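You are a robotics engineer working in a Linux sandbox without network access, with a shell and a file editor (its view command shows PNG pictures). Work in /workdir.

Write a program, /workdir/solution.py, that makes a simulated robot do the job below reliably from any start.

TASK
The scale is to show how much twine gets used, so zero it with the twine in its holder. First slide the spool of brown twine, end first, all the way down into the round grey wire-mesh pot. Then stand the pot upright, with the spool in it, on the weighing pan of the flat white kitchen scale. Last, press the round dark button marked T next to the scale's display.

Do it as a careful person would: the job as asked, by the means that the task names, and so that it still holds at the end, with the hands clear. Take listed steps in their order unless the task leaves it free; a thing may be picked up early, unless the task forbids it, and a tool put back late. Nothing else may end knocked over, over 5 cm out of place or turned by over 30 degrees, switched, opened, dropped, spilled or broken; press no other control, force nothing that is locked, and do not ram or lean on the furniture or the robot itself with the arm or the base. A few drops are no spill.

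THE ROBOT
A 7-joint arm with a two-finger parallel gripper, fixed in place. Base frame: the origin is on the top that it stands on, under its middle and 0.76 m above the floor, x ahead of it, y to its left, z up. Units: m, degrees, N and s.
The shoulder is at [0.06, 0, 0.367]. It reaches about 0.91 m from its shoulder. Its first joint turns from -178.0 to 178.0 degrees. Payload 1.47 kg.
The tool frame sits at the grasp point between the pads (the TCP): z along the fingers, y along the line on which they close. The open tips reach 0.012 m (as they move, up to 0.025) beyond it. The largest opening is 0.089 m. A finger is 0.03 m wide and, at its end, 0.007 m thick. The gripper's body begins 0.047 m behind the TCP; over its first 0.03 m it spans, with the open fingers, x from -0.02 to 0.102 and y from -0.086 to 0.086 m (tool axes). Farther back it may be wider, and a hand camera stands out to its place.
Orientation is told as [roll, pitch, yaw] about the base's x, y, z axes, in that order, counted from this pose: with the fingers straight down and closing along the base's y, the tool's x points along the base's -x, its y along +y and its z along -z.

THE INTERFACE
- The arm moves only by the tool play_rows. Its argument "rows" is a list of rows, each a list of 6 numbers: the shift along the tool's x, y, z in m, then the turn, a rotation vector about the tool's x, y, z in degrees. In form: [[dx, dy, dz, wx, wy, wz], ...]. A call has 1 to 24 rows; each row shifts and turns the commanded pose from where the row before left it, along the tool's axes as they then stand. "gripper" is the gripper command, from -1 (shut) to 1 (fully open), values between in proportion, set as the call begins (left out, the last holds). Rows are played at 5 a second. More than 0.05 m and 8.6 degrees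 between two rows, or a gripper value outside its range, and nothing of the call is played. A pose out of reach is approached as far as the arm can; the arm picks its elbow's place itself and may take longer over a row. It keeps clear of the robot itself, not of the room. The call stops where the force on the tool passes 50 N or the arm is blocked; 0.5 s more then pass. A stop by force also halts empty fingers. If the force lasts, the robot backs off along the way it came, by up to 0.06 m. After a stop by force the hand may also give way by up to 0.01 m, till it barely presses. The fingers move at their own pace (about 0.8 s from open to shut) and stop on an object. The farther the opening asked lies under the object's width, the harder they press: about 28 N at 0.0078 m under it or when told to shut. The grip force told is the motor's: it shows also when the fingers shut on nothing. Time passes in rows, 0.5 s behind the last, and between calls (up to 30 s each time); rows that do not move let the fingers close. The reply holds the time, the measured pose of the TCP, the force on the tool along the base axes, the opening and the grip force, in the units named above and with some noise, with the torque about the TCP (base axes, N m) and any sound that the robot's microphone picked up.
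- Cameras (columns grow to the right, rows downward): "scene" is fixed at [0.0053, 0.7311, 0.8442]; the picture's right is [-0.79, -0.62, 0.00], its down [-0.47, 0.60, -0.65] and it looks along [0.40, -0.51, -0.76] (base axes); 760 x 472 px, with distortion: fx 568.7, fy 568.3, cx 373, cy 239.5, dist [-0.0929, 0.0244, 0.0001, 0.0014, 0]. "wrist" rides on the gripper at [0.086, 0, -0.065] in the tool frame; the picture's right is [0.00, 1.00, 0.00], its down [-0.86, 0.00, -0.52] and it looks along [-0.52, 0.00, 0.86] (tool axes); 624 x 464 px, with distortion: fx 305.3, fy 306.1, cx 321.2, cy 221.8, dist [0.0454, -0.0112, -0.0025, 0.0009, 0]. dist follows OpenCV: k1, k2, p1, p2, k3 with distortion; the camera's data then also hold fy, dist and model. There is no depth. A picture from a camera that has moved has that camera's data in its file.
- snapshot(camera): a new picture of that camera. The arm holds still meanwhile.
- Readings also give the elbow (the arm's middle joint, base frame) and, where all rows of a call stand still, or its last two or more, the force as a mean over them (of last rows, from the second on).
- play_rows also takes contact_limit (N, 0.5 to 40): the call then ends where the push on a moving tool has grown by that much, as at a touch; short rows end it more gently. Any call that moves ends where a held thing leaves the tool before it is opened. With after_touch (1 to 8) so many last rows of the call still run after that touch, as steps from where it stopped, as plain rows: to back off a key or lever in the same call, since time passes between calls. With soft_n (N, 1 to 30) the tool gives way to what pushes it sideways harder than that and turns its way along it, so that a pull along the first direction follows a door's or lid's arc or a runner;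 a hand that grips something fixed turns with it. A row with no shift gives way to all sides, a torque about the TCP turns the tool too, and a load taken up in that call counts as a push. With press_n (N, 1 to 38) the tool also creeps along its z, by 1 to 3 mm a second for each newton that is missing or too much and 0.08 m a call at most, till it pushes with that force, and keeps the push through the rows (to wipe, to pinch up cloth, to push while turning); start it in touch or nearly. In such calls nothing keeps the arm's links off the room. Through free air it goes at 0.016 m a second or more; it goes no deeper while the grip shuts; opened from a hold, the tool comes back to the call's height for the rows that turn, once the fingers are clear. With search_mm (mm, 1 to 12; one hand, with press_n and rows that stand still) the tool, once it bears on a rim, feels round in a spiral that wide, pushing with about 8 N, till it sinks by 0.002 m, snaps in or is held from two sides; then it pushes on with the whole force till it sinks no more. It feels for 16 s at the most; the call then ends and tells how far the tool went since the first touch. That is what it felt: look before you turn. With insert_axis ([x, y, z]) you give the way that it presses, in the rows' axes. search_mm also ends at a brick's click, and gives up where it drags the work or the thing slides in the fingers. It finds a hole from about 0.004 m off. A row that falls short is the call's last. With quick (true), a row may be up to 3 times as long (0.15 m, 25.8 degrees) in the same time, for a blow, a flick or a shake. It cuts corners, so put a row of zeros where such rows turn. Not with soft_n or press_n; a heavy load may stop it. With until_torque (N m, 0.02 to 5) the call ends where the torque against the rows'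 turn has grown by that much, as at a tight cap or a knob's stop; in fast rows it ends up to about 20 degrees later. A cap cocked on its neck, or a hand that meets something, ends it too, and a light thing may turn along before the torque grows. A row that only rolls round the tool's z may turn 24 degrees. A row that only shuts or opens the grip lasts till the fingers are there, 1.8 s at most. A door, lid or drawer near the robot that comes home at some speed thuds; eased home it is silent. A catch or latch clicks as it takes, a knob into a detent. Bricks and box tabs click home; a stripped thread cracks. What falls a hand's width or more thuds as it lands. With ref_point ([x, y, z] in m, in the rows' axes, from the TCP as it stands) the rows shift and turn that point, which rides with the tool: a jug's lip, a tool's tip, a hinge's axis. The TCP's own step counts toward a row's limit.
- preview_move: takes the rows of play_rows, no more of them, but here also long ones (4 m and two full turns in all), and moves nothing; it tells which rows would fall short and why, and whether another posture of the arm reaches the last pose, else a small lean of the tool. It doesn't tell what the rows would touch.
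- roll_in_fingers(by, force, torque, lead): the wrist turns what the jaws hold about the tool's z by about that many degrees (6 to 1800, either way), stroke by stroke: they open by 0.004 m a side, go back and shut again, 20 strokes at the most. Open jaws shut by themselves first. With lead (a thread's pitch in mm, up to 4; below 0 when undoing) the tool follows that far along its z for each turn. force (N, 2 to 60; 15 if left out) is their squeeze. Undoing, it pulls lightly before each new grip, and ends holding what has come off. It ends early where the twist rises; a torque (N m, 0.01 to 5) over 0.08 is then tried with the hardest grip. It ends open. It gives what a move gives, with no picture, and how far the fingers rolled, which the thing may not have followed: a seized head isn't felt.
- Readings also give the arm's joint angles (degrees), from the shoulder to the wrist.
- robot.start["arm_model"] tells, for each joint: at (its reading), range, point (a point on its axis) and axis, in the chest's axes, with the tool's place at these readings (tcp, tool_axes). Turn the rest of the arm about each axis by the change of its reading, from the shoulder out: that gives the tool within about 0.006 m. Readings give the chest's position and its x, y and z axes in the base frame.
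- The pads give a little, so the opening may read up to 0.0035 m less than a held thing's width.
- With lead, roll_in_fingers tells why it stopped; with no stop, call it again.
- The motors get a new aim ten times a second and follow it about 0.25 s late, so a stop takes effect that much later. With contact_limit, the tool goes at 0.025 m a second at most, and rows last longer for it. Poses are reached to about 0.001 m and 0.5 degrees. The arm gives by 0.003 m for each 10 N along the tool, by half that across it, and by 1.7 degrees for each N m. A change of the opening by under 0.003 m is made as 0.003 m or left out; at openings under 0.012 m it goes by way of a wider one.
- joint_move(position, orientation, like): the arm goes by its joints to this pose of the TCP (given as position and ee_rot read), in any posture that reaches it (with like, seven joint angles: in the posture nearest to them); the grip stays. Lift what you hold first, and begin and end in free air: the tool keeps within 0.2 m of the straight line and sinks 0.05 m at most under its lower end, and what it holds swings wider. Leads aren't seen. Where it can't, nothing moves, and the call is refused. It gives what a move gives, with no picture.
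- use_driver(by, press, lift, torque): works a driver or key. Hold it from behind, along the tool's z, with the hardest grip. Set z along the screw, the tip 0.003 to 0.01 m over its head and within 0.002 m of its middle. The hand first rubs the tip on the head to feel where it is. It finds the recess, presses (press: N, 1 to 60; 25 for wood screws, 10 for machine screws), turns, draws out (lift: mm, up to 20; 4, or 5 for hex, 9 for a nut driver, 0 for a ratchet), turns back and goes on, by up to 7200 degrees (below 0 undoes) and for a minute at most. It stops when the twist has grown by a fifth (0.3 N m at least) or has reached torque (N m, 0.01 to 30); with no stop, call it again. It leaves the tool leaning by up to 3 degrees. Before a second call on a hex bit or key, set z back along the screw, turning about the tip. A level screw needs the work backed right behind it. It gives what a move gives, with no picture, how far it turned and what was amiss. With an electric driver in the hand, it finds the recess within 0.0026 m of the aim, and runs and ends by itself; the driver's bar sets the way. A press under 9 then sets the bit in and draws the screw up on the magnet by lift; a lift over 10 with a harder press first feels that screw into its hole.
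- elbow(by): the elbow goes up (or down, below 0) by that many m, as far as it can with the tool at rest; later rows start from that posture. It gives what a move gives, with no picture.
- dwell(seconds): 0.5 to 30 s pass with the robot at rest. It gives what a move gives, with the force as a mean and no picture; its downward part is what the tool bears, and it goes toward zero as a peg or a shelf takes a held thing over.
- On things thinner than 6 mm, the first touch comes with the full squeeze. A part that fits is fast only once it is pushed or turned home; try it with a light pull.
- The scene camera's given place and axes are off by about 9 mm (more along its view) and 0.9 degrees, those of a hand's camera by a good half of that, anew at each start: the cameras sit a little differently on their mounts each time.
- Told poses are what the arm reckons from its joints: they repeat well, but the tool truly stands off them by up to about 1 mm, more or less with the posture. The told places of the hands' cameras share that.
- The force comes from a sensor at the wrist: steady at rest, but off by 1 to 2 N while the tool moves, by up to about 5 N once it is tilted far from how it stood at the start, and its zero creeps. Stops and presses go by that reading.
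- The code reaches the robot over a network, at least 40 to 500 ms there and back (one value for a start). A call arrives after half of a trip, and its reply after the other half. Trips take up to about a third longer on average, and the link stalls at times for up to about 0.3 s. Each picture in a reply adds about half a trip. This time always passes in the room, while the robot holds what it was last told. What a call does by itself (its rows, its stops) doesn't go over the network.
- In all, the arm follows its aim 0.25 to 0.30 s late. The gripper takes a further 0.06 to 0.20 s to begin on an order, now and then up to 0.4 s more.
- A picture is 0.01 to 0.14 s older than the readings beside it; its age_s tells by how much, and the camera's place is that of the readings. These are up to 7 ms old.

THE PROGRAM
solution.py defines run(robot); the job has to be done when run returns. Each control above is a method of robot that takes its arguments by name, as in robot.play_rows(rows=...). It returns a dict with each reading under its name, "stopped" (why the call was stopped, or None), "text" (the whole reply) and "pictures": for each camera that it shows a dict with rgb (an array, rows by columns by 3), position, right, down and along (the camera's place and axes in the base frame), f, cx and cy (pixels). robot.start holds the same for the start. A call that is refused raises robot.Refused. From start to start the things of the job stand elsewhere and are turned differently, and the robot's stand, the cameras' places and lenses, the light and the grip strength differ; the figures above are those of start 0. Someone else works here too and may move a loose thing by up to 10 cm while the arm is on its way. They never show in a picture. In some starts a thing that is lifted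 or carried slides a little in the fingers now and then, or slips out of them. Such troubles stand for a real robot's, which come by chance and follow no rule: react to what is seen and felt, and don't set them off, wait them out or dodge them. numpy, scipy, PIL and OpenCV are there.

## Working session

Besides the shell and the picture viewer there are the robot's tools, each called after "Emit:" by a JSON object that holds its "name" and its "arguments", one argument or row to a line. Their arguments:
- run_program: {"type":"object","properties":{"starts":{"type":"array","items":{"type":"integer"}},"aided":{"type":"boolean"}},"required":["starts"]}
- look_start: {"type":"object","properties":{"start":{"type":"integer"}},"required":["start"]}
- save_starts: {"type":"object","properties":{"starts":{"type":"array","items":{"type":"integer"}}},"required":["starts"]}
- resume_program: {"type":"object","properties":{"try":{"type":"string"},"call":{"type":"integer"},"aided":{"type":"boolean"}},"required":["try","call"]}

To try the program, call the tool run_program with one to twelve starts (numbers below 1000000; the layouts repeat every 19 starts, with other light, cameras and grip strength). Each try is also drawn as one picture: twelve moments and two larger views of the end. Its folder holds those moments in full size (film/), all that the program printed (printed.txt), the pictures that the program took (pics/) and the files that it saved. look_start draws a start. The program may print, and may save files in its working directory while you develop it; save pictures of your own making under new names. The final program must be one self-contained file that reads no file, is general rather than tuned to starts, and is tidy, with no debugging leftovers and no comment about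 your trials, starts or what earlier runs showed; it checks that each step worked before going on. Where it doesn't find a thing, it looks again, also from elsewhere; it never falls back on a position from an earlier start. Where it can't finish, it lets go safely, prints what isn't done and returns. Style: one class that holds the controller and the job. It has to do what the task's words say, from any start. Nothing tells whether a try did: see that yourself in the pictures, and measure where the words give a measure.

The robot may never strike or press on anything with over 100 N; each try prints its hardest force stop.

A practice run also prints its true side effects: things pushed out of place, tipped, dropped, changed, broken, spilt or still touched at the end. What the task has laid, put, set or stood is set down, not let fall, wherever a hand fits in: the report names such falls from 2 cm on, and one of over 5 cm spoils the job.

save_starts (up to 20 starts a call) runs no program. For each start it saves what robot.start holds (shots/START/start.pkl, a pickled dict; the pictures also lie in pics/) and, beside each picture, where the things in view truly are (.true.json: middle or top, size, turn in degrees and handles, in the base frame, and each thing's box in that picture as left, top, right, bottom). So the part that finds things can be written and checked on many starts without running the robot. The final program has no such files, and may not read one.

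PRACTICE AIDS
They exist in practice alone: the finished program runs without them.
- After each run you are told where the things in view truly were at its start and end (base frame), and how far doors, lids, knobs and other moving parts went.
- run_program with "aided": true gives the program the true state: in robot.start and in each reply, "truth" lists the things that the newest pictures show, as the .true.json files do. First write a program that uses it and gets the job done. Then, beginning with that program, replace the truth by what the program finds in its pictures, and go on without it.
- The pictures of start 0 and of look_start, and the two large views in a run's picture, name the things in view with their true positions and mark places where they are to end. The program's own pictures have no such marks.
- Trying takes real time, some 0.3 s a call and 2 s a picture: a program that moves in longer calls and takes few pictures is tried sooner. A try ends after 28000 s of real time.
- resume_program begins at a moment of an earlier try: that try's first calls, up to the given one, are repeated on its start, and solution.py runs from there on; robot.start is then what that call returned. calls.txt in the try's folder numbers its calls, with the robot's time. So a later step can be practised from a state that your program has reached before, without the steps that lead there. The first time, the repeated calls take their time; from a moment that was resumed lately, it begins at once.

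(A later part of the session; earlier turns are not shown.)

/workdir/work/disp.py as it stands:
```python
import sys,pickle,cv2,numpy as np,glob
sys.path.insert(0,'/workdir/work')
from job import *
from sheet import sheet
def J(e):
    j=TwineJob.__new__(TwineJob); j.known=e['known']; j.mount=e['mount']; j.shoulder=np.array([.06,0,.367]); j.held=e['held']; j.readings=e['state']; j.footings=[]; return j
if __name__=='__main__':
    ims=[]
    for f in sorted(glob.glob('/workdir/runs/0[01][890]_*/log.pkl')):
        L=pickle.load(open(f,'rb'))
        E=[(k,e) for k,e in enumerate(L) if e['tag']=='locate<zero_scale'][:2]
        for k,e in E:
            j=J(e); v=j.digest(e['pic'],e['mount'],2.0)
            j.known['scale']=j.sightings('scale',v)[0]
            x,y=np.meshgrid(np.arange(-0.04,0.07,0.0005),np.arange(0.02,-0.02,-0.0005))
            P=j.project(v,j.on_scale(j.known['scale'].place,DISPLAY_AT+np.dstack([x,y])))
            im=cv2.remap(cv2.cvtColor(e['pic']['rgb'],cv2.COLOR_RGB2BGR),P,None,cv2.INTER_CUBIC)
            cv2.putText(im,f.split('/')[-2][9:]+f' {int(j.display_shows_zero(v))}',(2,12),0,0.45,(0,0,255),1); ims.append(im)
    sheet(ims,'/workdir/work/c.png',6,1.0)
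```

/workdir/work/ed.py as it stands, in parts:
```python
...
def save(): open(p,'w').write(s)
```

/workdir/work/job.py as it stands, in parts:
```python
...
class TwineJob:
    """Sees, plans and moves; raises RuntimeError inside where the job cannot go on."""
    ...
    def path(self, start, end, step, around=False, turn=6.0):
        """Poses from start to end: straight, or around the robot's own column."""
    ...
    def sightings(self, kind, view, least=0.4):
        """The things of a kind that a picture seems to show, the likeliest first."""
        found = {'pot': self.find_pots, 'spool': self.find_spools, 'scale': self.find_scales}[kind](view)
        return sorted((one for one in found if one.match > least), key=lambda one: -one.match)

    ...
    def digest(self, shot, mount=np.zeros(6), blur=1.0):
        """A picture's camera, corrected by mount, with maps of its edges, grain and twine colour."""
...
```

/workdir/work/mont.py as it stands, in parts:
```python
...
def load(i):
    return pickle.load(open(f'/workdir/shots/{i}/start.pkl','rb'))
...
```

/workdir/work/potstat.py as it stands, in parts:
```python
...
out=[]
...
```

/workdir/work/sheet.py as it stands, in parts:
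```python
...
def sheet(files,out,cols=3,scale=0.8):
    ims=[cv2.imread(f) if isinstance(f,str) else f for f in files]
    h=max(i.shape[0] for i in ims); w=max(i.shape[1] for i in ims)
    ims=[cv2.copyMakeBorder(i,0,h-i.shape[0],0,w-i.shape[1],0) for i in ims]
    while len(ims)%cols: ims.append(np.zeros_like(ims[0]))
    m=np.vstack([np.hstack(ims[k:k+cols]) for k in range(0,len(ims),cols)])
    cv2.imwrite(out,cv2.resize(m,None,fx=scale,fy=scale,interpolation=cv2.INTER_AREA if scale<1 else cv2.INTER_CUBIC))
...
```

```bash
cd /workdir; sed -n 830,1210p work/job.py
```

```text
        if axis[2] == 1:
            upright, upright_match = self.climb(lambda x: score(np.r_[x, 0, 0]), [0.002, 0.002, 0.005])
            hemmed = self.gaps(self.at(placed(x)[0], 0.01)[None], ['pot', 'spool'])[0] < RADIUS['pot'] + 0.01
            if upright_match > match - (0.1 if hemmed else 0.25):
                x, match = np.r_[upright, 0, 0], upright_match
        centre, axis = placed(x)
        if abs(axis[2]) < 0.2:
            axis = self.unit(axis * [1, 1, 0])
        ranged = self.fit_ring_edges(view, centre, axis) if match > 0.4 else centre
        height = HALF_HEIGHT['pot'] * abs(axis[2]) + RADIUS['pot'] * np.hypot(*axis[:2])
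        if 'scale' in self.known and np.all(np.abs(self.from_scale(ranged)[:2]) < SCALE_HALF):
            height += SCALE_TOP
        ray = ranged + POT_RING_HEIGHTS[0] * axis[2] * axis - view.origin
        off_level = (height - ranged[2]) / ray[2]
        pot = self.thing(ranged + off_level * ray, axis, match)
        pot.ranged = ranged
        pot.match -= 1.6 * max(abs(off_level) - 0.07, 0) + 2 * max(0.5 - self.darkness(view, pot), 0) ** 2
        return pot

    def darkness(self, view, pot):
        """How much darker than its surroundings a pot is, which tells it from other round things."""
        mask, part = self.silhouette(view, self.outline(view, 'pot', pot.centre, pot.axis), 12)
        inside, around = view.shade[part][mask > 0], view.shade[part][mask == 0]
        return np.percentile(around, 75) - np.median(inside) if inside.size and around.size else 0.0

    def fit_ring_edges(self, view, centre, axis):
        """The centre at which both edges of each ring show best."""
        count = 60
        points, tangents, outward = self.pot_rings(axis, count)
        ray = centre + POT_RING_HEIGHTS[0] * axis[2] * axis - view.origin
        across = self.unit(np.cross(tangents, centre + points - view.origin))
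        half = (POT_RING_HALF_WIDTH * np.abs((across * outward).sum(axis=1))
                + np.repeat(POT_RING_HALF_HEIGHTS, count) * np.abs(across @ axis))
        edges = np.float32([points + side * half[:, None] * across for side in (1, -1)])
        weights = np.repeat([1.0, 0.5 if axis[2] > 0.7 else 1.0], count)
        for step, reach in ((0.0007, 5), (0.0002, 4)):
            lattice = np.mgrid[(slice(-reach, reach + 1),) * 3].reshape(3, -1).T * step
            centres = centre + lattice @ [[1, 0, 0], [0, 1, 0], ray / 0.06]
            support, _ = self.edge_support(view, view.fine_edges, np.float32(centres)[:, None, None] + edges, tangents)
            centre = centres[np.argmax(np.sqrt(np.maximum(support, 0).prod(axis=1)) @ weights)]
        return centre

    def find_pot_past_spool(self, view):
        """The pot as seen past the held spool, or None."""
        position, axes = self.pose()
        outline = self.outline(view, 'spool', position + axes @ self.held.centre, axes @ self.held.axis)
        hidden = cv2.fillConvexPoly(np.zeros(view.shade.shape, np.uint8), np.int32(outline), 1)
        hidden = cv2.dilate(hidden, np.ones((7, 7), np.uint8)) > 0
        view.wide_edges[hidden] = view.fine_edges[hidden] = 0
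        pot = self.fit_pot(view, self.known['pot'].centre, UP)
        if pot.match > GOOD_MATCH['pot'] - 0.12:
            return pot
        if self.still_there('pot', view):
            return self.known['pot']
        found = self.sightings('pot', view, GOOD_MATCH['pot'] - 0.05)
        return next((pot for pot in found if self.apart(pot, self.known['pot']) < 0.13), None)

    def mouth_is_ahead(self, pot):
        """Whether a lying pot's axis points to its mouth: the floor looks plain, the mouth shows mesh or twine."""
        lattice = np.mgrid[-1:1:30j, -1:1:30j].reshape(2, -1).T
        disc = 0.028 * lattice[np.hypot(*lattice.T) < 1] @ self.frame(pot.axis)[:, :2].T
        evidence = 0.0
        for end in (1, -1):
            middle = pot.centre + end * HALF_HEIGHT['pot'] * pot.axis
            options = []
            for lean, spin in product(range(-15, 61, 15), range(-90, 91, 30)):
                axes = self.attitude(middle, lean, spin)
                sight, camera = axes @ CAMERA_ALONG, axes @ CAMERA_AT
                pose = middle - camera + sight * (TRAVEL_HEIGHT + camera[2] - middle[2]) / sight[2], axes
                facing = -end * pot.axis @ sight
                if facing > 0.3:
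                    options.append((self.strain(pose, FULL_OPENING) - 10 * facing, [pose], facing))
            way, facing = self.first_in_reach(options)
            if way and self.travel(way[0]):
                view = self.look()
                pattern = self.sample(view.like['pot'], self.project(view, middle + disc)).mean()
                evidence += end * facing * (pattern - 0.25)
        return evidence > 0

    # ------------------------------------------------------------------ seeing the spool

    def find_spools(self, view):
        grid, patches = self.patches(view, view.like['spool'] * view.lit, 0.045)
        level = [self.turn('z', yaw)[:, 0] for yaw in range(0, 180, 30)]
        found = []
        for i in self.peaks(patches - 0.08, 4, 11):
            centre = grid[i].astype(float)
            lying = max(level, key=lambda axis: self.cover(view, 'spool', self.resting(centre, axis), axis))
            fits = [self.fit_spool(view, centre, axis) for axis in (UP, lying)]
            covers = [self.cover(view, 'spool', fit.centre, fit.axis) * (1 + 0.03 * fit.axis[2]) for fit in fits]
            found.append(fits[np.argmax(covers)])
        return found

    def fit_spool(self, view, centre, axis):
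        """Fits the spool at rest: on its end, tipped onto its shoulder, or on its side."""
        frame = self.frame(axis)

        def placed(x):
            tipped = self.unit(frame @ [x[2], x[3], 1])
            return self.resting(centre + [x[0], x[1], 0], tipped), tipped

        x, _ = self.climb(lambda x: self.cover(view, 'spool', *placed(x)), [0.005, 0.005, 0.12, 0.12])
        centre, axis = placed(x)
        axis = axis * np.copysign(1, axis[2])
        if axis[2] > np.cos(np.radians(9)):
            axis = UP
        elif axis[2] < 0.35:
            axis = self.unit(axis * [1, 1, 0])
        x, _ = self.climb(lambda x: self.cover(view, 'spool', self.resting(centre + [*x, 0], axis), axis), [0.002] * 2)
        centre = self.resting(centre + [*x, 0], axis)
        return self.thing(centre, axis, self.fill(view, 'spool', centre, axis))

    def resting(self, point, axis):
        """The centre of the spool resting over a point with this axis."""
        side, up = np.hypot(*axis[:2]), abs(axis[2])
        height = max(SPOOL_CORE_RADIUS * side + HALF_HEIGHT['spool'] * up, RADIUS['spool'] * side + SPOOL_SHOULDER * up)
        if 'scale' in self.known and np.all(np.abs(self.from_scale(point)[:2]) < SCALE_HALF):
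            height += SCALE_TOP
        return self.at(point, height)

    def fit_spool_in_pot(self, view):
        """Fits the spool seated in the pot or stuck higher up; the higher, the more it may stray and tip."""
        seat, axis = self.seat(), self.known['pot'].axis

        def placed(x):
            rise = np.clip(x[2], 0, 0.09)
            play = self.ramp(rise, 0.03, 0.06)
            stray = np.clip(x[:2], -0.006 - 0.025 * play, 0.006 + 0.025 * play)
            return seat + [*stray, rise], Rotation.from_rotvec([*(play * x[3:]), 0]).apply(axis)

        def score(x):
            return self.cover(view, 'spool', *placed(x))

        fits = [self.climb(score, [0.002, 0.002, 0.006, 0.2, 0.2], [0, 0, rise, 0, 0]) for rise in (0, 0.075)]
        spools = [self.thing(*placed(x), in_pot=True) for x, _ in fits]
        for spool in spools:
            spool.match = self.fill(view, 'spool', spool.centre, spool.axis) - 1.5 * (spool.centre[2] - seat[2])
        return max(spools, key=lambda spool: spool.match)

    def spool_is_seated(self, view):
        spool = self.fit_spool_in_pot(view)
        if spool.match > GOOD_MATCH['spool'] - 0.1:
            self.known['spool'] = spool
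            return spool.centre[2] < self.seat()[2] + 0.012
        if 'spool' in self.known:
            self.known['spool'].in_pot = False
        return False

    def measure_held_spool(self, view):
        """Takes in how far the spool has slid and swung between the pads."""
        position, axes = self.pose()
        held = self.held

        def placed(x):
            swing = self.turn('y', x[2])
            return PAD_POINT + swing @ (held.centre - PAD_POINT) + [x[0], 0, x[1]], swing @ held.axis

        def score(x):
            centre, axis = placed(x)
            return self.cover(view, 'spool', position + axes @ centre, axes @ axis)

        held.centre, held.axis = placed(self.climb(score, [0.002, 0.003, 3])[0])

    # ------------------------------------------------------------------ seeing the scale

    def on_scale(self, place, xy, height=SCALE_TOP):
        xy = np.asarray(xy) - BUTTON_AT
        points = np.concatenate([xy, np.full(xy.shape[:-1] + (1,), height)], axis=-1)
        return points @ self.turn('z', place[2]).T + [place[0], place[1], 0]

    def from_scale(self, points):
        place = self.known['scale'].place
        return (points - [place[0], place[1], 0]) @ self.turn('z', place[2]) + [*BUTTON_AT, 0]

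    @staticmethod
    def box_edges(middle, half, corner, count):
        sides = (([1, 0], [0, 1]), ([1, 0], [0, -1]), ([0, 1], [1, 0]), ([0, 1], [-1, 0]))
        along = np.linspace(-1, 1, count)[:, None]
        points = [middle + half * side + along * (half - corner) * run for run, side in sides]
        return np.concatenate(points), np.repeat([run for run, _ in sides], count, axis=0)

    def find_scales(self, view):
        """Turns the scale's outline about dark spots that may be its button; also tries its last place."""
        step = 0.002
        grid, shown = self.table_grid(view, BUTTON_TOP, step)
        shade = self.sample(view.shade, self.project(view, grid))
        radius = step * np.hypot(*np.mgrid[-10:11, -10:11])
        disc, band = np.float32(radius < BUTTON_RADIUS), np.float32(np.abs(radius - 0.015) < 0.003)
        inner, outer, square = (cv2.filter2D(image, -1, kernel / kernel.sum())
                                for image, kernel in ((shade, disc), (shade, band), (shade ** 2, band)))
        spots = (outer - inner - 2 * np.sqrt(np.abs(square - outer ** 2))) * shown

        angles = np.arange(32) * np.pi / 16
        ring = np.c_[np.cos(angles), np.sin(angles)]
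        parts = [self.box_edges(0, SCALE_HALF, SCALE_CORNER, 24), self.box_edges(DISPLAY_AT, DISPLAY_HALF, 0.003, 8),
                 (BUTTON_AT + BUTTON_RADIUS * ring, ring[:, ::-1] * [-1, 1])]
        points, tangents = (np.concatenate(part) for part in zip(*parts))
        counts = np.array([len(part[0]) for part in parts])
        weights = np.repeat([0.5, 0.25, 0.25] / counts, counts)

        def match(place):
            support, _ = self.edge_support(view, view.wide_edges, self.on_scale(place, points),
                                           tangents @ self.turn('z', place[2])[:, :2].T)
            return support @ weights

        starts = [max(([*grid[i][:2], yaw] for yaw in range(0, 360, 3)), key=match) for i in self.peaks(spots, 24, 9)]
        if 'scale' in self.known:
            starts.append(self.known['scale'].place)
        found = []
        for start in sorted(starts, key=match)[-4:]:
            place, score = self.climb(match, [0.001, 0.001, 1], start)
            scale = self.thing(self.on_scale(place, [0.02, -0.03]), UP, score)
            scale.place = place
            found.append(scale)
        return found

    def display_shows_zero(self):
        """Whether the display's centred text is as short as '0 g'; None if it glares from all sides."""
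        place = self.known['scale'].place
        x, y = np.meshgrid(np.arange(-0.029, 0.0291, 0.0005), np.arange(-0.009, 0.0091, 0.0005))
        points = self.on_scale(place, DISPLAY_AT + np.dstack([x, y]))
        for aside in (0, 0.11, -0.11):
            self.hover(self.on_scale(place, DISPLAY_AT), aside=aside)
            view = self.look()
            pixels = self.project(view, points)
            shade = self.sample(view.shade, pixels)
            ink = cv2.morphologyEx(shade, cv2.MORPH_BLACKHAT, np.ones((11, 11), np.uint8)).mean(axis=0)
            middle, ends = ink[np.abs(x[0]) < 0.016].mean(), ink[np.abs(x[0]) > 0.020].mean()
            if middle > 0.04 and self.in_frame(view, pixels).all():
                return bool(ends < 0.35 * middle)
        return None

    # ------------------------------------------------------------------ pictures

    def digest(self, shot, mount=np.zeros(6), blur=1.0):
        """A picture's camera, corrected by mount, with maps of its edges, grain and twine colour."""
        axes = Rotation.from_matrix(np.array([shot[name] for name in ('right', 'down', 'along')]).T).as_matrix()
        rgb = shot['rgb'].astype(np.float32)
        smooth = cv2.GaussianBlur(rgb, (0, 0), 0.9)
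        grey = smooth.mean(axis=2)
        chroma = -np.diff(np.log(smooth + 4), axis=2)
        chroma -= np.median(chroma[grey >= np.percentile(grey, 60)], axis=0)
        warmth, off_hue = chroma @ np.float32([0.47, 0.88]), np.abs(chroma @ np.float32([0.88, -0.47]))
        brown = self.ramp(warmth, 0.18, 0.40) * self.ramp(off_hue, 0.22, 0.12)

        shade = cv2.GaussianBlur(np.log(rgb.mean(axis=2) + 15), (0, 0), 0.7)
        dx, dy = (cv2.Scharr(shade, -1, *order, scale=1 / 32) for order in ((1, 0), (0, 1)))
        fine = np.dstack([dx * dx - dy * dy, 2 * dx * dy, dx * dx + dy * dy])
        wide = cv2.GaussianBlur(fine, (0, 0), blur)
        rough = np.sqrt(np.maximum(wide[..., 2] - np.hypot(wide[..., 0], wide[..., 1]), 0))
        grain = self.ramp(rough / np.percentile(rough, 30), 2.5, 5) * self.ramp(grey, 15, 35)
        return Record(
            origin=np.array(shot['position']) + axes @ mount[:3],
            axes=axes @ Rotation.from_rotvec(mount[3:]).as_matrix(),
            lens=[float(value) for value in (shot['f'], shot.get('fy', shot['f']), shot['cx'], shot['cy'])],
            dist=[float(value) for value in shot.get('dist', [0] * 5)],
            wide_edges=np.dstack([wide[..., :2] / (wide[..., 2:] + 0.012 ** 2), 1 - brown]),
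            fine_edges=np.dstack([fine[..., :2] / (fine[..., 2:] + 0.02 ** 2) ** 0.75, 1 - brown]),
            shade=shade, like={'pot': np.maximum(np.float32(grain), brown), 'spool': brown}, lit=self.ramp(grey, 8, 28))

    @staticmethod
    def project(view, points):
        local = (np.float32(points) - np.float32(view.origin)) @ np.float32(view.axes)
        depth = np.maximum(local[..., 2], 0.01)
        x, y = np.clip(local[..., 0] / depth, -1.5, 1.5), np.clip(local[..., 1] / depth, -1.5, 1.5)
        (k1, k2, p1, p2, k3), (fx, fy, cx, cy) = view.dist, view.lens
        r2 = x * x + y * y
        gain = 1 + r2 * (k1 + r2 * (k2 + r2 * k3)) + 2 * (p1 * y + p2 * x)
        return np.stack([(x * gain + p2 * r2) * fx + cx, (y * gain + p1 * r2) * fy + cy], axis=-1)

    @staticmethod
    def in_frame(view, pixels):
        return np.all((pixels > 0) & (pixels < view.shade.shape[::-1]), axis=-1)

    @staticmethod
    def sample(image, pixels):
        values = cv2.remap(image, pixels.reshape(-1, pixels.shape[-2], 2), None, cv2.INTER_LINEAR)
        return values.reshape(pixels.shape[:-1] + image.shape[2:])

    def edge_support(self, view, edges, points, tangents):
        """How well the picture's edges run along the tangents, and how free of twine it is there."""
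        pixels = self.project(view, points)
        dx, dy = np.moveaxis(self.project(view, points + 0.001 * tangents) - pixels, -1, 0)
        cosine, sine, free = np.moveaxis(self.sample(edges, pixels), -1, 0)
        return (cosine * (dy * dy - dx * dx) - 2 * sine * dx * dy) / (dx * dx + dy * dy + 1e-9), free

    def table_grid(self, view, height, step):
        """A level grid of places about the robot, and which of them the picture shows."""
        def lay(low, high, spacing):
            x, y = np.meshgrid(np.arange(low[0], high[0], spacing), np.arange(low[1], high[1], spacing))
            grid = np.float32(np.dstack([x, y, np.full_like(x, height)]))
            pixels, rays = self.project(view, grid), self.unit(grid - view.origin)
            shown = self.in_frame(view, pixels) & (rays[..., 2] < -0.3) & (rays @ view.axes[:, 2] > 0.3)
            shown &= np.hypot(x - self.shoulder[0], y - self.shoulder[1]) < 0.95
            return grid, shown & np.any(np.abs(grid - PLATE_AT)[..., :2] > PLATE_HALF[:2] - 0.02, axis=2)

        grid, shown = lay(self.shoulder - 1, self.shoulder + 1, 0.02)
        if shown.any():
            return lay(grid[shown].min(axis=0) - 0.02, grid[shown].max(axis=0) + 0.02, step)
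        return grid, shown

    def patches(self, view, image, height):
        """A level grid, and how much each place looks like the middle of a hand-sized patch of the image."""
        grid, shown = self.table_grid(view, height, 0.004)
        flat = np.float32(self.sample(image, self.project(view, grid)) * shown)
        return grid, (cv2.GaussianBlur(flat, (0, 0), 5) - cv2.GaussianBlur(flat, (0, 0), 14)) * shown

    # ------------------------------------------------------------------ small helpers

    @staticmethod
    def peaks(score, count, spread):
        top = (score == maximum_filter(score, spread)) & (score > 0)
        return [tuple(i) for i in np.argwhere(top)[np.argsort(-score[top])[:count]]]

    @staticmethod
    def climb(score, steps, start=None):
        """The nearby maximum of a score, with its value; steps are the first strides."""
        steps = np.array(steps, float)
        best = np.zeros(len(steps)) if start is None else np.array(start) / steps
        for size in (1.0, -0.5):
            simplex = best + np.vstack([np.zeros(len(steps)), size * np.eye(len(steps))])
            found = minimize(lambda x: -score(x * steps), best, method='Nelder-Mead',
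                             options={'initial_simplex': simplex, 'xatol': 0.03, 'fatol': np.inf})
            best = found.x
        return best * steps, -found.fun

    @staticmethod
    def thing(centre, axis, match=0.0, in_pot=False):
        return Record(centre=centre, axis=axis, match=match, in_pot=in_pot)

    @staticmethod
    def lies(thing):
        return abs(thing.axis[2]) < 0.7

    @staticmethod
    def apart(one, other):
        """How far two poses of a thing differ, at its worse end."""
        return max(np.linalg.norm(one.centre - other.centre + end * (one.axis - other.axis)) for end in (-0.04, 0.04))

    @staticmethod
    def outside(excess):
        return np.linalg.norm(np.maximum(excess, 0), axis=1)

    @staticmethod
    def tip(opening):
        return np.interp(opening, *TIP_BY_OPENING)

    @staticmethod
    def at(point, height):
        return np.array([point[0], point[1], height], float)

    @staticmethod
    def unit(vectors):
        return vectors / np.maximum(np.linalg.norm(vectors, axis=-1, keepdims=True), 1e-9)

    @staticmethod
    def ramp(values, low, high):
        return np.clip((values - low) / (high - low), 0, 1)

    @staticmethod
    def turn(axis, degrees):
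        cosine, sine = np.cos(np.radians(degrees)), np.sin(np.radians(degrees))
        if axis == 'y':
            return np.array([[cosine, 0, sine], [0, 1, 0], [-sine, 0, cosine]])
        return np.array([[cosine, -sine, 0], [sine, cosine, 0], [0, 0, 1]])

    def frame(self, axis):
        """Axes whose z is the given one and whose y is level."""
        return (self.turn('z', np.degrees(np.arctan2(axis[1], axis[0])))
                @ self.turn('y', np.degrees(np.arccos(np.clip(axis[2], -1, 1)))))


def run(robot):
    TwineJob(robot).run()
```

View /workdir/runs/026_start396/pics/000_scene.png

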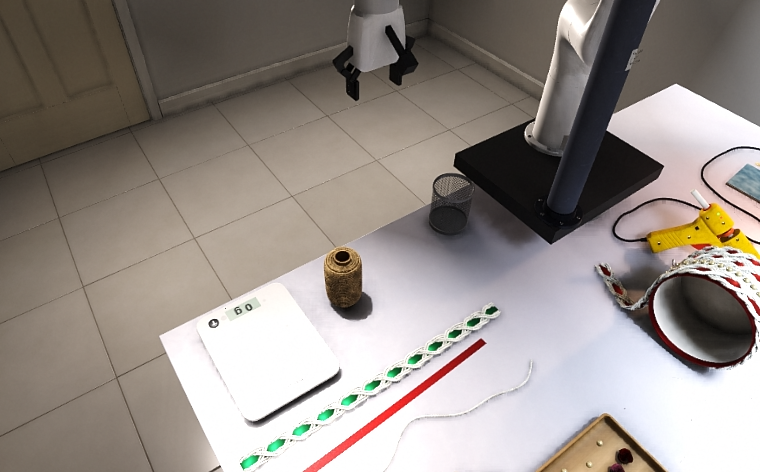

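```bash
cd /workdir; cat work/sheet.py; cat work/t_scale.py; cat runs/026_start396/pics/019_wrist.json; python3 - <<'E'
import sys; sys.path.insert(0,'work')
from sheet import sheet
from PIL import Image
import numpy as np,glob
fs=sorted(glob.glob('runs/026_start396/pics/*wrist.png'))[1:13]
print(fs)
sheet([np.array(Image.open(f).convert('RGB')) for f in fs],'work/c.png',4,0.6)
E
```

```text
import sys,cv2,numpy as np
def sheet(files,out,cols=3,scale=0.8):
    ims=[cv2.imread(f) if isinstance(f,str) else f for f in files]
    h=max(i.shape[0] for i in ims); w=max(i.shape[1] for i in ims)
    ims=[cv2.copyMakeBorder(i,0,h-i.shape[0],0,w-i.shape[1],0) for i in ims]
    while len(ims)%cols: ims.append(np.zeros_like(ims[0]))
    m=np.vstack([np.hstack(ims[k:k+cols]) for k in range(0,len(ims),cols)])
    cv2.imwrite(out,cv2.resize(m,None,fx=scale,fy=scale,interpolation=cv2.INTER_AREA if scale<1 else cv2.INTER_CUBIC))
if __name__=='__main__': sheet(sys.argv[3:],'/workdir/work/c.png',int(sys.argv[1]),float(sys.argv[2]))
from disp import *
from multiprocessing import Pool
def one(f):
    out=[]
    for k,e in enumerate(pickle.load(open(f,'rb'))):
        if e['tag']!='move_pot_to_pan<work': continue
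        j=J(e); v=j.digest(e['pic'],e['mount'],2.0); s=j.sightings('scale',v,0)
        d=(s[0].place-e['known']['scale'].place) if s else None
        out.append((round(float(s[0].match),2) if s else 0,f.split('/')[-2],k,np.round(d*[1e3,1e3,1]).tolist() if s else None))
    return out
if __name__=='__main__':
    R=sorted(sum(Pool(2).map(one,sorted(glob.glob('/workdir/runs/02[1-5]*/log.pkl'))),[]))
    print(len(R)); [print(r) for r in R[:14]]; print(R[len(R)//2])
{"position": [0.0423, 0.7527, 0.4345], "right": [0.9997, 0.0234, -0.0006], "down": [0.0227, -0.9608, 0.2762], "along": [0.006, -0.2761, -0.9611], "f": 305.3, "cx": 321.2, "cy": 221.8, "fy": 306.1, "dist": [0.0454, -0.0112, -0.0025, 0.0009, 0], "model": "radial", "age_s": 0.1}['runs/026_start396/pics/005_wrist.png', 'runs/026_start396/pics/008_wrist.png', 'runs/026_start396/pics/012_wrist.png', 'runs/026_start396/pics/015_wrist.png', 'runs/026_start396/pics/019_wrist.png', 'runs/026_start396/pics/022_wrist.png', 'runs/026_start396/pics/024_wrist.png', 'runs/026_start396/pics/037_wrist.png', 'runs/026_start396/pics/045_wrist.png', 'runs/026_start396/pics/048_wrist.png', 'runs/026_start396/pics/051_wrist.png', 'runs/026_start396/pics/062_wrist.png']
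```

View /workdir/work/c.png

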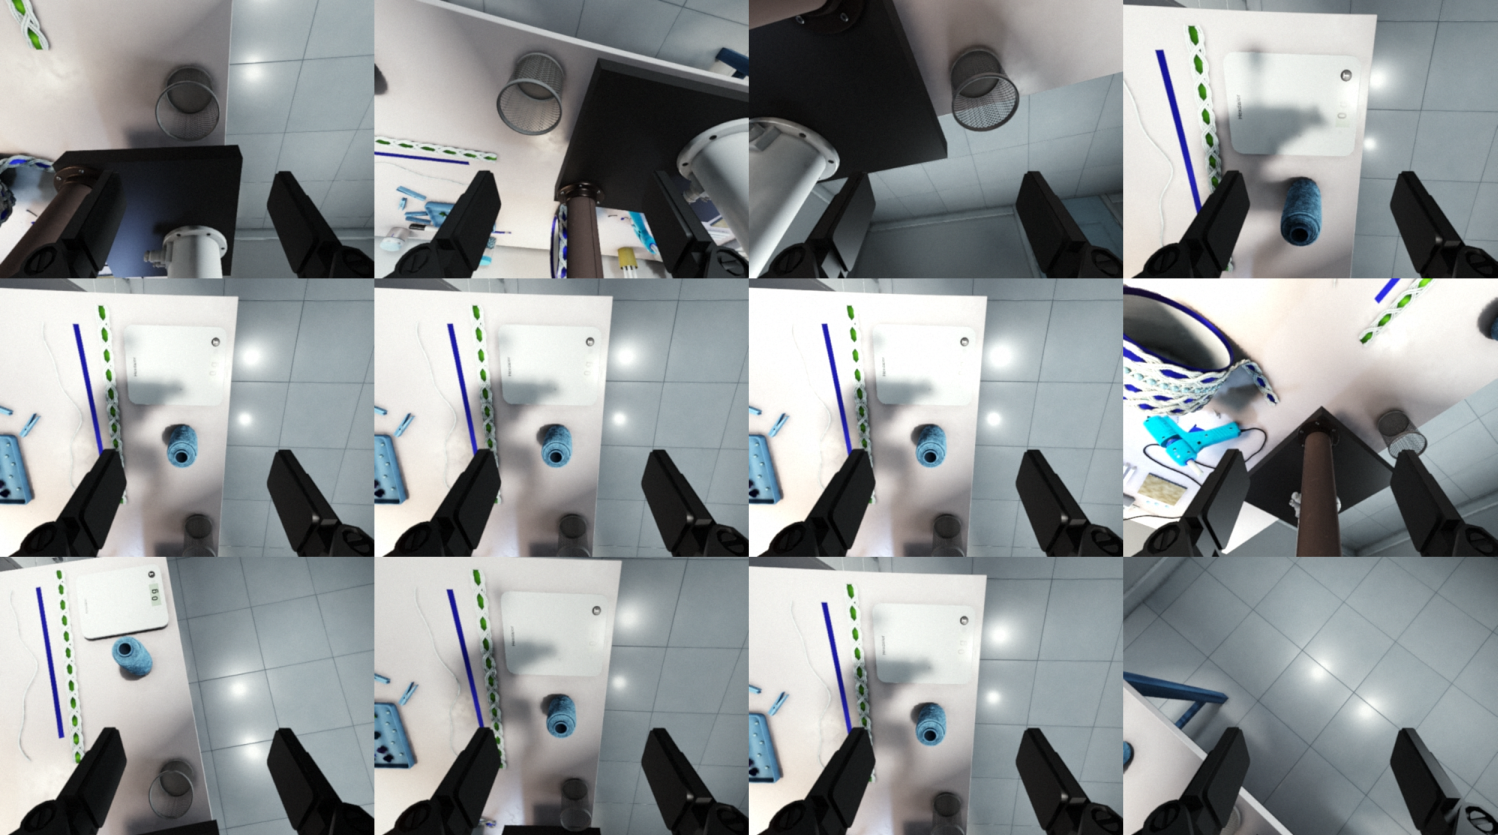

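```bash
cd /workdir; cat work/disp.py; cat > work/t396.py <<'E'
import sys,json,glob,pickle
sys.path.insert(0,'/workdir/work')
import numpy as np, cv2
from PIL import Image
import importlib, job
from job import *
def shot(f):
    d=json.load(open(f[:-4]+'.json')); d['rgb']=np.array(Image.open(f).convert('RGB')); return d
def mk():
    j=TwineJob.__new__(TwineJob); j.known={}; j.shoulder=np.array([0.06,0,0.367]); j.mount=np.zeros(6); return j
if __name__=='__main__':
    j=mk()
    for f in sorted(glob.glob('/workdir/runs/026_start396/pics/*.png'))[:16]:
        v=j.digest(shot(f),blur=2.0 if 'wrist' in f else 1.0)
        s=j.sightings('scale',v,0)
        print(f[-14:],[(round(float(x.match),2),np.round(x.place,3).tolist()) for x in s[:2]])
E
python3 work/t396.py; python3 - <<'E'
from PIL import Image
im=Image.open('/workdir/runs/026_start396/pics/015_wrist.png').crop((130,40,450,300)).resize((1280,1040),Image.LANCZOS); im.save('/workdir/work/c.png')
E
```

```text
import sys,pickle,cv2,numpy as np,glob
sys.path.insert(0,'/workdir/work')
from job import *
from sheet import sheet
def J(e):
    j=TwineJob.__new__(TwineJob); j.known=e['known']; j.mount=e['mount']; j.shoulder=np.array([.06,0,.367]); j.held=e['held']; j.readings=e['state']; j.footings=[]; return j
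if __name__=='__main__':
    ims=[]
    for f in sorted(glob.glob('/workdir/runs/0[01][890]_*/log.pkl')):
        L=pickle.load(open(f,'rb'))
        E=[(k,e) for k,e in enumerate(L) if e['tag']=='locate<zero_scale'][:2]
        for k,e in E:
            j=J(e); v=j.digest(e['pic'],e['mount'],2.0)
            j.known['scale']=j.sightings('scale',v)[0]
            x,y=np.meshgrid(np.arange(-0.04,0.07,0.0005),np.arange(0.02,-0.02,-0.0005))
            P=j.project(v,j.on_scale(j.known['scale'].place,DISPLAY_AT+np.dstack([x,y])))
            im=cv2.remap(cv2.cvtColor(e['pic']['rgb'],cv2.COLOR_RGB2BGR),P,None,cv2.INTER_CUBIC)
            cv2.putText(im,f.split('/')[-2][9:]+f' {int(j.display_shows_zero(v))}',(2,12),0,0.45,(0,0,255),1); ims.append(im)
    sheet(ims,'/workdir/work/c.png',6,1.0)
/000_scene.png [(0.8, [0.099, 0.797, 89.821]), (0.46, [0.099, 0.751, 91.534])]
/000_wrist.png [(0.28, [0.871, 0.469, 23.969]), (0.2, [0.736, -0.161, 349.295])]
/005_wrist.png [(0.27, [0.097, -0.113, 93.454]), (0.27, [-0.14, 0.372, 184.319])]
/008_wrist.png [(0.37, [-0.135, 0.477, 289.534]), (0.37, [-0.41, 0.495, 338.724])]
/012_wrist.png [(0.31, [0.168, -0.058, 346.015]), (0.17, [0.639, 0.109, 21.357])]
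/015_wrist.png [(0.48, [0.088, 0.789, 90.353]), (0.33, [-0.143, 0.637, 170.698])]
/019_wrist.png [(0.41, [0.09, 0.787, 90.63]), (0.37, [0.02, 0.511, 2.681])]
/020_scene.png [(0.79, [0.099, 0.797, 89.718]), (0.43, [0.103, 0.533, 93.69])]
/022_wrist.png [(0.41, [0.09, 0.787, 90.597]), (0.38, [0.02, 0.511, 1.634])]
/024_wrist.png [(0.37, [0.02, 0.512, 2.294]), (0.37, [0.09, 0.787, 90.514])]
/037_wrist.png [(0.35, [0.518, -0.012, 117.656]), (0.34, [-0.272, -0.112, 337.087])]
/045_wrist.png [(0.56, [0.09, 0.784, 91.099]), (0.46, [-0.004, 0.604, 189.845])]
/048_wrist.png [(0.45, [0.09, 0.788, 90.28]), (0.34, [-0.404, 0.377, -0.54])]
/049_scene.png [(0.75, [0.099, 0.797, 90.09]), (0.49, [0.099, 0.751, 91.248])]
/051_wrist.png [(0.42, [0.089, 0.787, 90.464]), (0.38, [0.02, 0.512, 1.003])]
/062_wrist.png []
```

View /workdir/work/c.png

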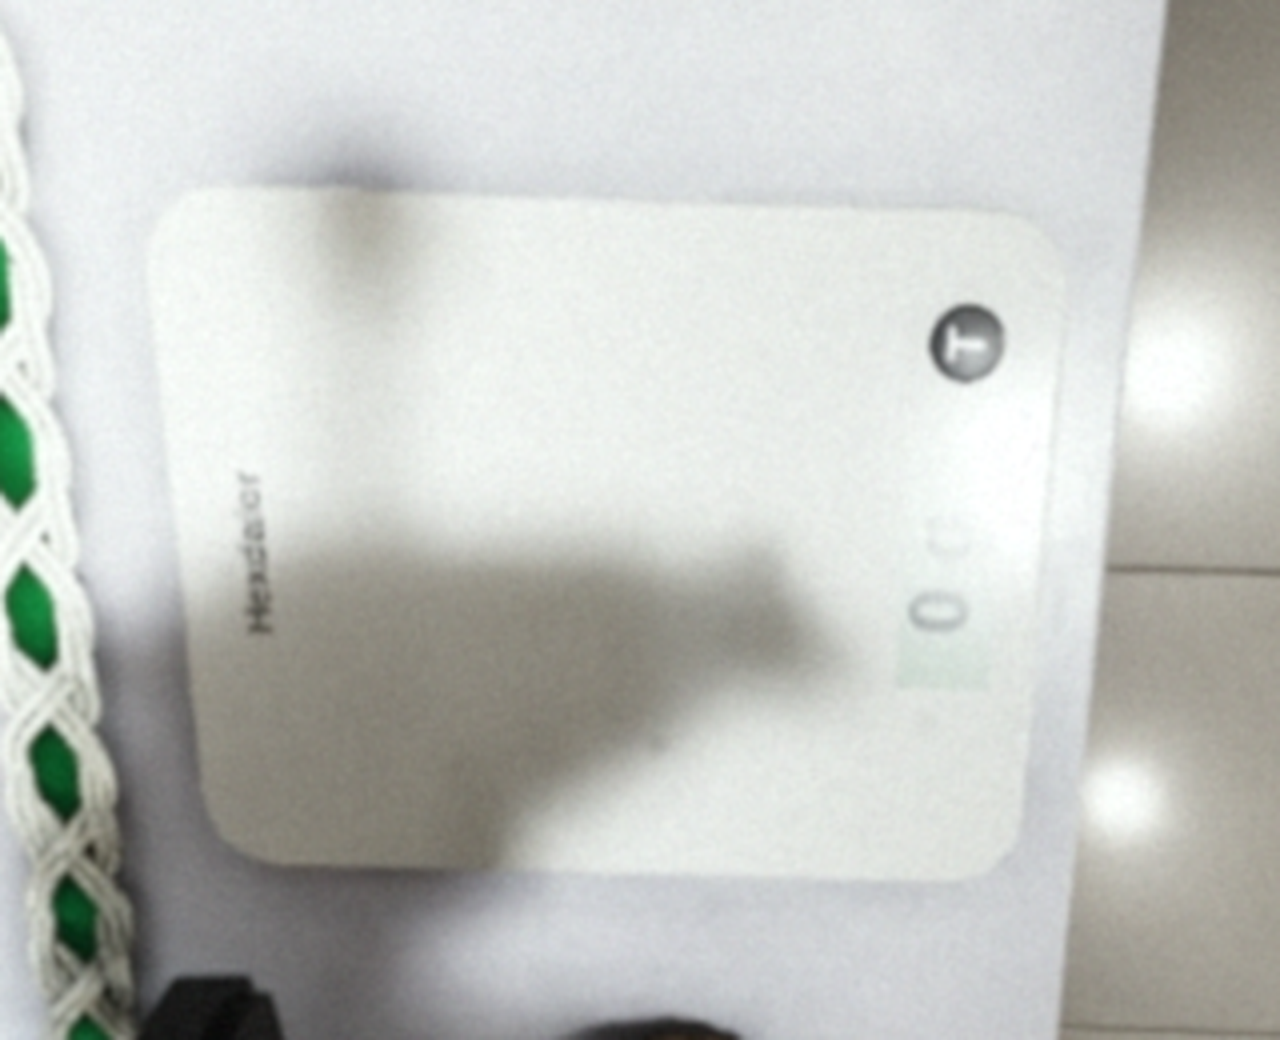

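```bash
cd /workdir; nproc; ls runs | sed 's/_.*//' | uniq -c | tr '\n' ' '; ls runs/*/log.pkl | wc -l; ls shots | wc -l; cat work/shim.py; du -sh runs; python3 - <<'E'
import pickle,collections,sys
sys.path.insert(0,'/workdir/work')
L=pickle.load(open('/workdir/runs/024_start190/log.pkl','rb'))
print([e['tag'] for e in L]); print(L[0].keys())
E
```

```text
2
      1 002       2 003       2 004       6 007       1 008       6 009      12 010       4 011       6 012       1 013       4 014       6 015       7 016       3 017       4 018       4 019       6 020       8 021       8 022       6 023      12 024       3 025      12 026 107
57


# ---- development shim ----
import pickle as _pickle, time as _time
np.set_printoptions(precision=4, suppress=True, linewidth=200)
def _say(*a): open('out.txt', 'a').write(' '.join(map(str, a)) + '\n')
_NAMES = {'pot': 'pen pot', 'spool': 'cord spool', 'scale': 'kitchen scale tare button'}
class _Spy:
    def __init__(s, robot):
        s.r, s.start, s.Refused, s.log, s.T, s.job, s.n = robot, robot.start, robot.Refused, [], {}, None, 0
        s.T.update({t['name']: t for t in robot.start.get('truth', [])})
    def __getattr__(s, name):
        def call(**k):
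            s.n += 1
            r = getattr(s.r, name)(**k)
            if name == 'snapshot':
                s.T.update({t['name']: t for t in r.get('truth', [])})
                import sys; f = sys._getframe(2); tags = []
                while f and len(tags) < 2:
                    if not f.f_code.co_name.startswith('_'): tags.append(f.f_code.co_name)
                    f = f.f_back
                s.log.append(dict(tag='<'.join(tags), cam=k['camera'], pic=r['pictures'][k['camera']], truth={n: s.T[n] for n in s.T if n in _NAMES.values() or 'pan' in n}, mount=s.job.mount.copy(), known=_pickle.loads(_pickle.dumps(s.job.known)), held=_pickle.loads(_pickle.dumps(s.job.held)), state={a: b for a, b in s.job.readings.items() if a not in ('pictures', 'truth')}))
                _say(f'    #{s.n} pic', len(s.log) - 1, k['camera'], s.log[-1]['tag'])
            elif name == 'preview_move':
                if 'short' in r['text']: _say(f'    #{s.n} preview', r['text'][:110])
            else:
                _say(f'    #{s.n}', name[:5], r['t'], r['position'], r['ee_rot'], 'F', r['force'], 'w', r['width'], r['finger_force'], 'q', [round(q) for q in r['joint angles']], (r['stopped'] or '')[:60], r.get('heard', ''))
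            return r
        return call
def _thing(job, kind, t):
    if t is None: return 'None'
    T = job.robot.T.get(_NAMES[kind]); c = t.place[:2] if kind == 'scale' else t.centre
    err = ''
    if T and 'truth' in job.robot.start: err = f"err {np.round((c - np.array(T['centre'])[:len(c)]) * 1e3, 1)} tilt {T.get('tilt', '')}"
    return f'{kind} {np.round(c, 3)} ax {np.round(t.axis, 2)} m {t.match:.2f} {err}'
def _wrap(name, show):
    f = getattr(TwineJob, name)
    def _g(self, *a, **k):
        t = _time.process_time(); r = f(self, *a, **k)
        _say(name, show(self, a, r), f'({_time.process_time() - t:.0f}s)'); return r
    setattr(TwineJob, name, _g)
_wrap('locate', lambda j, a, r: _thing(j, a[0], j.known[a[0]]))
_wrap('look_again', lambda j, a, r: _thing(j, a[0], r))
_wrap('find_pot_past_spool', lambda j, a, r: _thing(j, 'pot', r))
_wrap('calibrate', lambda j, a, r: (np.round(j.mount[:3] * 1e3, 1), np.round(np.degrees(j.mount[3:]), 2), _thing(j, 'pot', j.known['pot'])))
_wrap('fit_spool_in_pot', lambda j, a, r: _thing(j, 'spool', r) if r.match > 0.1 else '-')
_wrap('measure_held_spool', lambda j, a, r: _thing(j, 'spool', j.thing(j.pose()[0] + j.pose()[1] @ j.held.centre, j.pose()[1] @ j.held.axis)))
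_wrap('plan_pick', lambda j, a, r: (a[0], None if r[0] is None else ('lean', round(float(np.degrees(np.arctan2(r[1].axis[0], -r[1].axis[2])))), 'spins', round(j.spin(*r[0][2])), round(j.spin(*r[0][-1])))))
_wrap('still_there', lambda j, a, r: (r, round(float(j.pot_match(a[1], j.known['pot'].centre, j.known['pot'].axis) if a[0] == 'pot' else j.fill(a[1], 'spool', j.known['spool'].centre, j.known['spool'].axis, 0)), 2)))
for _n in ('pick', 'carry', 'slide_in', 'set_down', 'set_aside', 'note_slip', 'press_button', 'display_shows_zero', 'spool_is_seated', 'mouth_is_ahead'):
    _wrap(_n, lambda j, a, r: r)
def run(robot):
    spy = _Spy(robot); job = TwineJob(spy); spy.job = job
    try:
        if '_prelude' in globals(): _prelude(job)
        job.run()
    finally: _pickle.dump(spy.log, open('log.pkl', 'wb'))
4.4G	runs
['locate<calibrate', 'calibrate<work', 'calibrate<work', 'locate<work', 'locate<work', 'locate<fill_pot', 'look_again<pick', 'pick<fill_pot', 'locate<work', 'locate<fill_pot', 'locate<fill_pot', 'look_again<pick', 'locate<work', 'locate<fill_pot', 'look_again<pick', 'pick<fill_pot', 'locate<work', 'locate<fill_pot', 'look_again<pick', 'pick<fill_pot', 'locate<work', 'locate<fill_pot', 'look_again<pick', 'pick<fill_pot', 'locate<work', 'locate<fill_pot', 'look_again<pick', 'pick<fill_pot', 'slide_in<fill_pot', 'locate<work', 'look_again<pick', 'pick<move_pot_to_pan', 'move_pot_to_pan<work', 'locate<work', 'locate<zero_scale', 'display_shows_zero<zero_scale', 'locate<work']
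dict_keys(['tag', 'cam', 'pic', 'truth', 'mount', 'known', 'held', 'state'])
```

```bash
cd /workdir/work; cat > t_sc2.py <<'E'
from disp import *
from multiprocessing import Pool
import t396,os
cv2.setNumThreads(1)
def one(f):
    L=pickle.load(open(f,'rb')); out=[]
    if not L or not isinstance(L[0].get('known',None),dict): return out
    for k,e in enumerate(L):
        if e['cam']!='wrist': continue
        later=[x['known']['scale'].place for x in L[k+1:] if 'scale' in x['known'] and x['tag'].split('<')[0] not in('calibrate',) and x['tag']!='locate<calibrate']
        if not later: continue
        tag=e['tag']
        first=tag=='locate<work' and L[k-1]['tag']=='calibrate<work'
        if not(first or tag in('move_pot_to_pan<work','locate<zero_scale') or tag=='locate<calibrate' or tag=='locate<fill_pot'): continue
        out.append(dict(run=f.split('/')[-2],k=k,tag='first' if first else tag,pic=e['pic'],mount=e['mount'],place=later[0],known=e['known']))
    return out
if __name__=='__main__':
    R=sum(Pool(2).map(one,sorted(glob.glob('/workdir/runs/0*/log.pkl'))),[])
    seen=set(); D=[]
    for r in R[::-1]:
        key=(r['run'][4:],r['tag'])
        if key in seen: continue
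        seen.add(key); D.append(r)
    for f in ('015','019','022','024','045','048','051'):
        D.append(dict(run='026_start396',k=int(f),tag='first',pic=t396.shot(f'/workdir/runs/026_start396/pics/{f}_wrist.png'),mount=np.zeros(6),place=np.array([0.088,0.789,90.35]),known={}))
    import collections; print(len(R),len(D),collections.Counter(d['tag'] for d in D))
    pickle.dump(D,open('scale_set.pkl','wb'))
E
time python3 t_sc2.py
```

```text
621 194 Counter({'first': 45, 'locate<calibrate': 38, 'locate<zero_scale': 37, 'move_pot_to_pan<work': 37, 'locate<fill_pot': 37})
real	0m11.474s
user	0m4.273s
sys	0m6.366s
```

```bash
cd /workdir/work; cat > t_sc3.py <<'E'
from disp import *
from multiprocessing import Pool
import t396
cv2.setNumThreads(1)
D=pickle.load(open('scale_set.pkl','rb'))
def one(i):
    d=D[i]; j=t396.mk(); v=j.digest(d['pic'],d['mount'],2.0)
    s=j.sightings('scale',v,-1)
    def ok(p): return np.linalg.norm(p[:2]-d['place'][:2])<0.012 and abs((p[2]-d['place'][2]+180)%360-180)<4
    t=[x for x in s if ok(x.place)]; f=[x for x in s if not ok(x.place)]
    return d['run'],d['k'],d['tag'],(round(float(t[0].match),2) if t else None),(round(float(f[0].match),2) if f else None),(np.round((f[0].place-d['place'])*[1e3,1e3,1]).tolist() if f else None)
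if __name__=='__main__':
    R=Pool(2).map(one,range(len(D)))
    for tag in('first','locate<zero_scale','move_pot_to_pan<work'):
        print(tag,sorted([r[3] or 0 for r in R if r[2]==tag]))
    print('false',sorted([r[4] or 0 for r in R])[::-1][:40])
    for r in sorted(R,key=lambda r:-(r[4] or 0))[:14]: print(r)
    for r in sorted([r for r in R if r[2] in('first','locate<zero_scale')],key=lambda r:(r[3] or 0))[:18]: print(r)
E
time python3 t_sc3.py
```

```text
first [0.37, 0.41, 0.41, 0.42, 0.45, 0.48, 0.5, 0.54, 0.54, 0.56, 0.56, 0.56, 0.56, 0.58, 0.58, 0.58, 0.59, 0.61, 0.62, 0.63, 0.64, 0.64, 0.66, 0.66, 0.67, 0.69, 0.69, 0.7, 0.7, 0.72, 0.72, 0.73, 0.74, 0.75, 0.76, 0.77, 0.78, 0.79, 0.8, 0.81, 0.81, 0.82, 0.82, 0.83, 0.86]
locate<zero_scale [0.53, 0.55, 0.56, 0.56, 0.57, 0.57, 0.58, 0.58, 0.59, 0.6, 0.6, 0.6, 0.6, 0.61, 0.61, 0.62, 0.62, 0.63, 0.65, 0.65, 0.67, 0.68, 0.68, 0.72, 0.72, 0.73, 0.74, 0.75, 0.75, 0.76, 0.77, 0.77, 0.78, 0.79, 0.8, 0.81, 0.82]
move_pot_to_pan<work [0, 0, 0.51, 0.52, 0.55, 0.58, 0.59, 0.61, 0.61, 0.62, 0.62, 0.63, 0.63, 0.65, 0.67, 0.67, 0.67, 0.68, 0.69, 0.71, 0.71, 0.74, 0.75, 0.76, 0.77, 0.78, 0.78, 0.79, 0.79, 0.79, 0.79, 0.79, 0.79, 0.79, 0.82, 0.84, 0.87]
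false [0.52, 0.49, 0.49, 0.48, 0.48, 0.47, 0.47, 0.46, 0.46, 0.45, 0.45, 0.45, 0.45, 0.44, 0.44, 0.44, 0.44, 0.44, 0.44, 0.43, 0.43, 0.43, 0.42, 0.41, 0.41, 0.41, 0.41, 0.41, 0.41, 0.4, 0.4, 0.4, 0.4, 0.4, 0.4, 0.39, 0.39, 0.39, 0.39, 0.39]
('025_start2', 24, 'move_pot_to_pan<work', 0.87, 0.52, [-46.0, -1.0, -1.0])
('022_start6', 31, 'move_pot_to_pan<work', 0.82, 0.49, [-33.0, 33.0, 2.0])
('012_start32', 29, 'move_pot_to_pan<work', 0.79, 0.49, [-32.0, -33.0, 1.0])
('024_start195', 12, 'move_pot_to_pan<work', 0.84, 0.48, [-32.0, -33.0, -0.0])
('023_start18', 19, 'locate<zero_scale', 0.82, 0.48, [-24.0, -25.0, -3.0])
('023_start5', 3, 'first', 0.76, 0.47, [-33.0, -33.0, 0.0])
('020_start56', 20, 'locate<fill_pot', None, 0.47, [-157.0, 262.0, 97.0])
('024_start203', 13, 'move_pot_to_pan<work', 0.79, 0.46, [-32.0, -32.0, 1.0])
('026_start396', 45, 'first', 0.56, 0.46, [-92.0, -185.0, 99.0])
('024_start195', 3, 'first', 0.73, 0.45, [-46.0, -45.0, -2.0])
('016_start7', 19, 'move_pot_to_pan<work', 0.79, 0.45, [-46.0, -1.0, 0.0])
('012_start37', 2, 'locate<calibrate', None, 0.45, [-987.0, -426.0, 127.0])
('009_start3', 15, 'locate<zero_scale', 0.76, 0.45, [-32.0, 33.0, 2.0])
('025_start2', 26, 'locate<zero_scale', 0.75, 0.44, [-34.0, -1.0, -1.0])
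('026_start396', 24, 'first', 0.37, 0.37, [-68.0, -277.0, -88.0])
('026_start396', 19, 'first', 0.41, 0.37, [-68.0, -278.0, -88.0])
('026_start396', 22, 'first', 0.41, 0.38, [-68.0, -278.0, -89.0])
('026_start396', 51, 'first', 0.42, 0.38, [-68.0, -277.0, -89.0])
('026_start396', 48, 'first', 0.45, 0.34, [-492.0, -412.0, -91.0])
('026_start396', 15, 'first', 0.48, 0.33, [-231.0, -152.0, 80.0])
('012_start33', 5, 'first', 0.5, 0.26, [-462.0, -129.0, 231.0])
('019_start11', 32, 'locate<zero_scale', 0.53, 0.3, [-129.0, 543.0, -206.0])
('024_start202', 3, 'first', 0.54, 0.28, [-461.0, -132.0, 235.0])
('019_start16', 3, 'first', 0.54, 0.31, [-235.0, -197.0, 84.0])
('025_start9', 18, 'locate<zero_scale', 0.55, 0.31, [-463.0, -128.0, 234.0])
('025_start9', 3, 'first', 0.56, 0.24, [-254.0, 77.0, 78.0])
('024_start199', 14, 'locate<zero_scale', 0.56, 0.27, [-254.0, 77.0, 79.0])
('024_start198', 26, 'locate<zero_scale', 0.56, 0.28, [-423.0, 118.0, 38.0])
('019_start11', 3, 'first', 0.56, 0.35, [-44.0, 46.0, 0.0])
('019_start10', 3, 'first', 0.56, 0.29, [-156.0, 232.0, 76.0])
('026_start396', 45, 'first', 0.56, 0.46, [-92.0, -185.0, 99.0])
('019_start10', 61, 'locate<zero_scale', 0.57, 0.26, [-117.0, 235.0, 184.0])
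real	1m2.714s
user	1m48.594s
sys	0m2.491s
```

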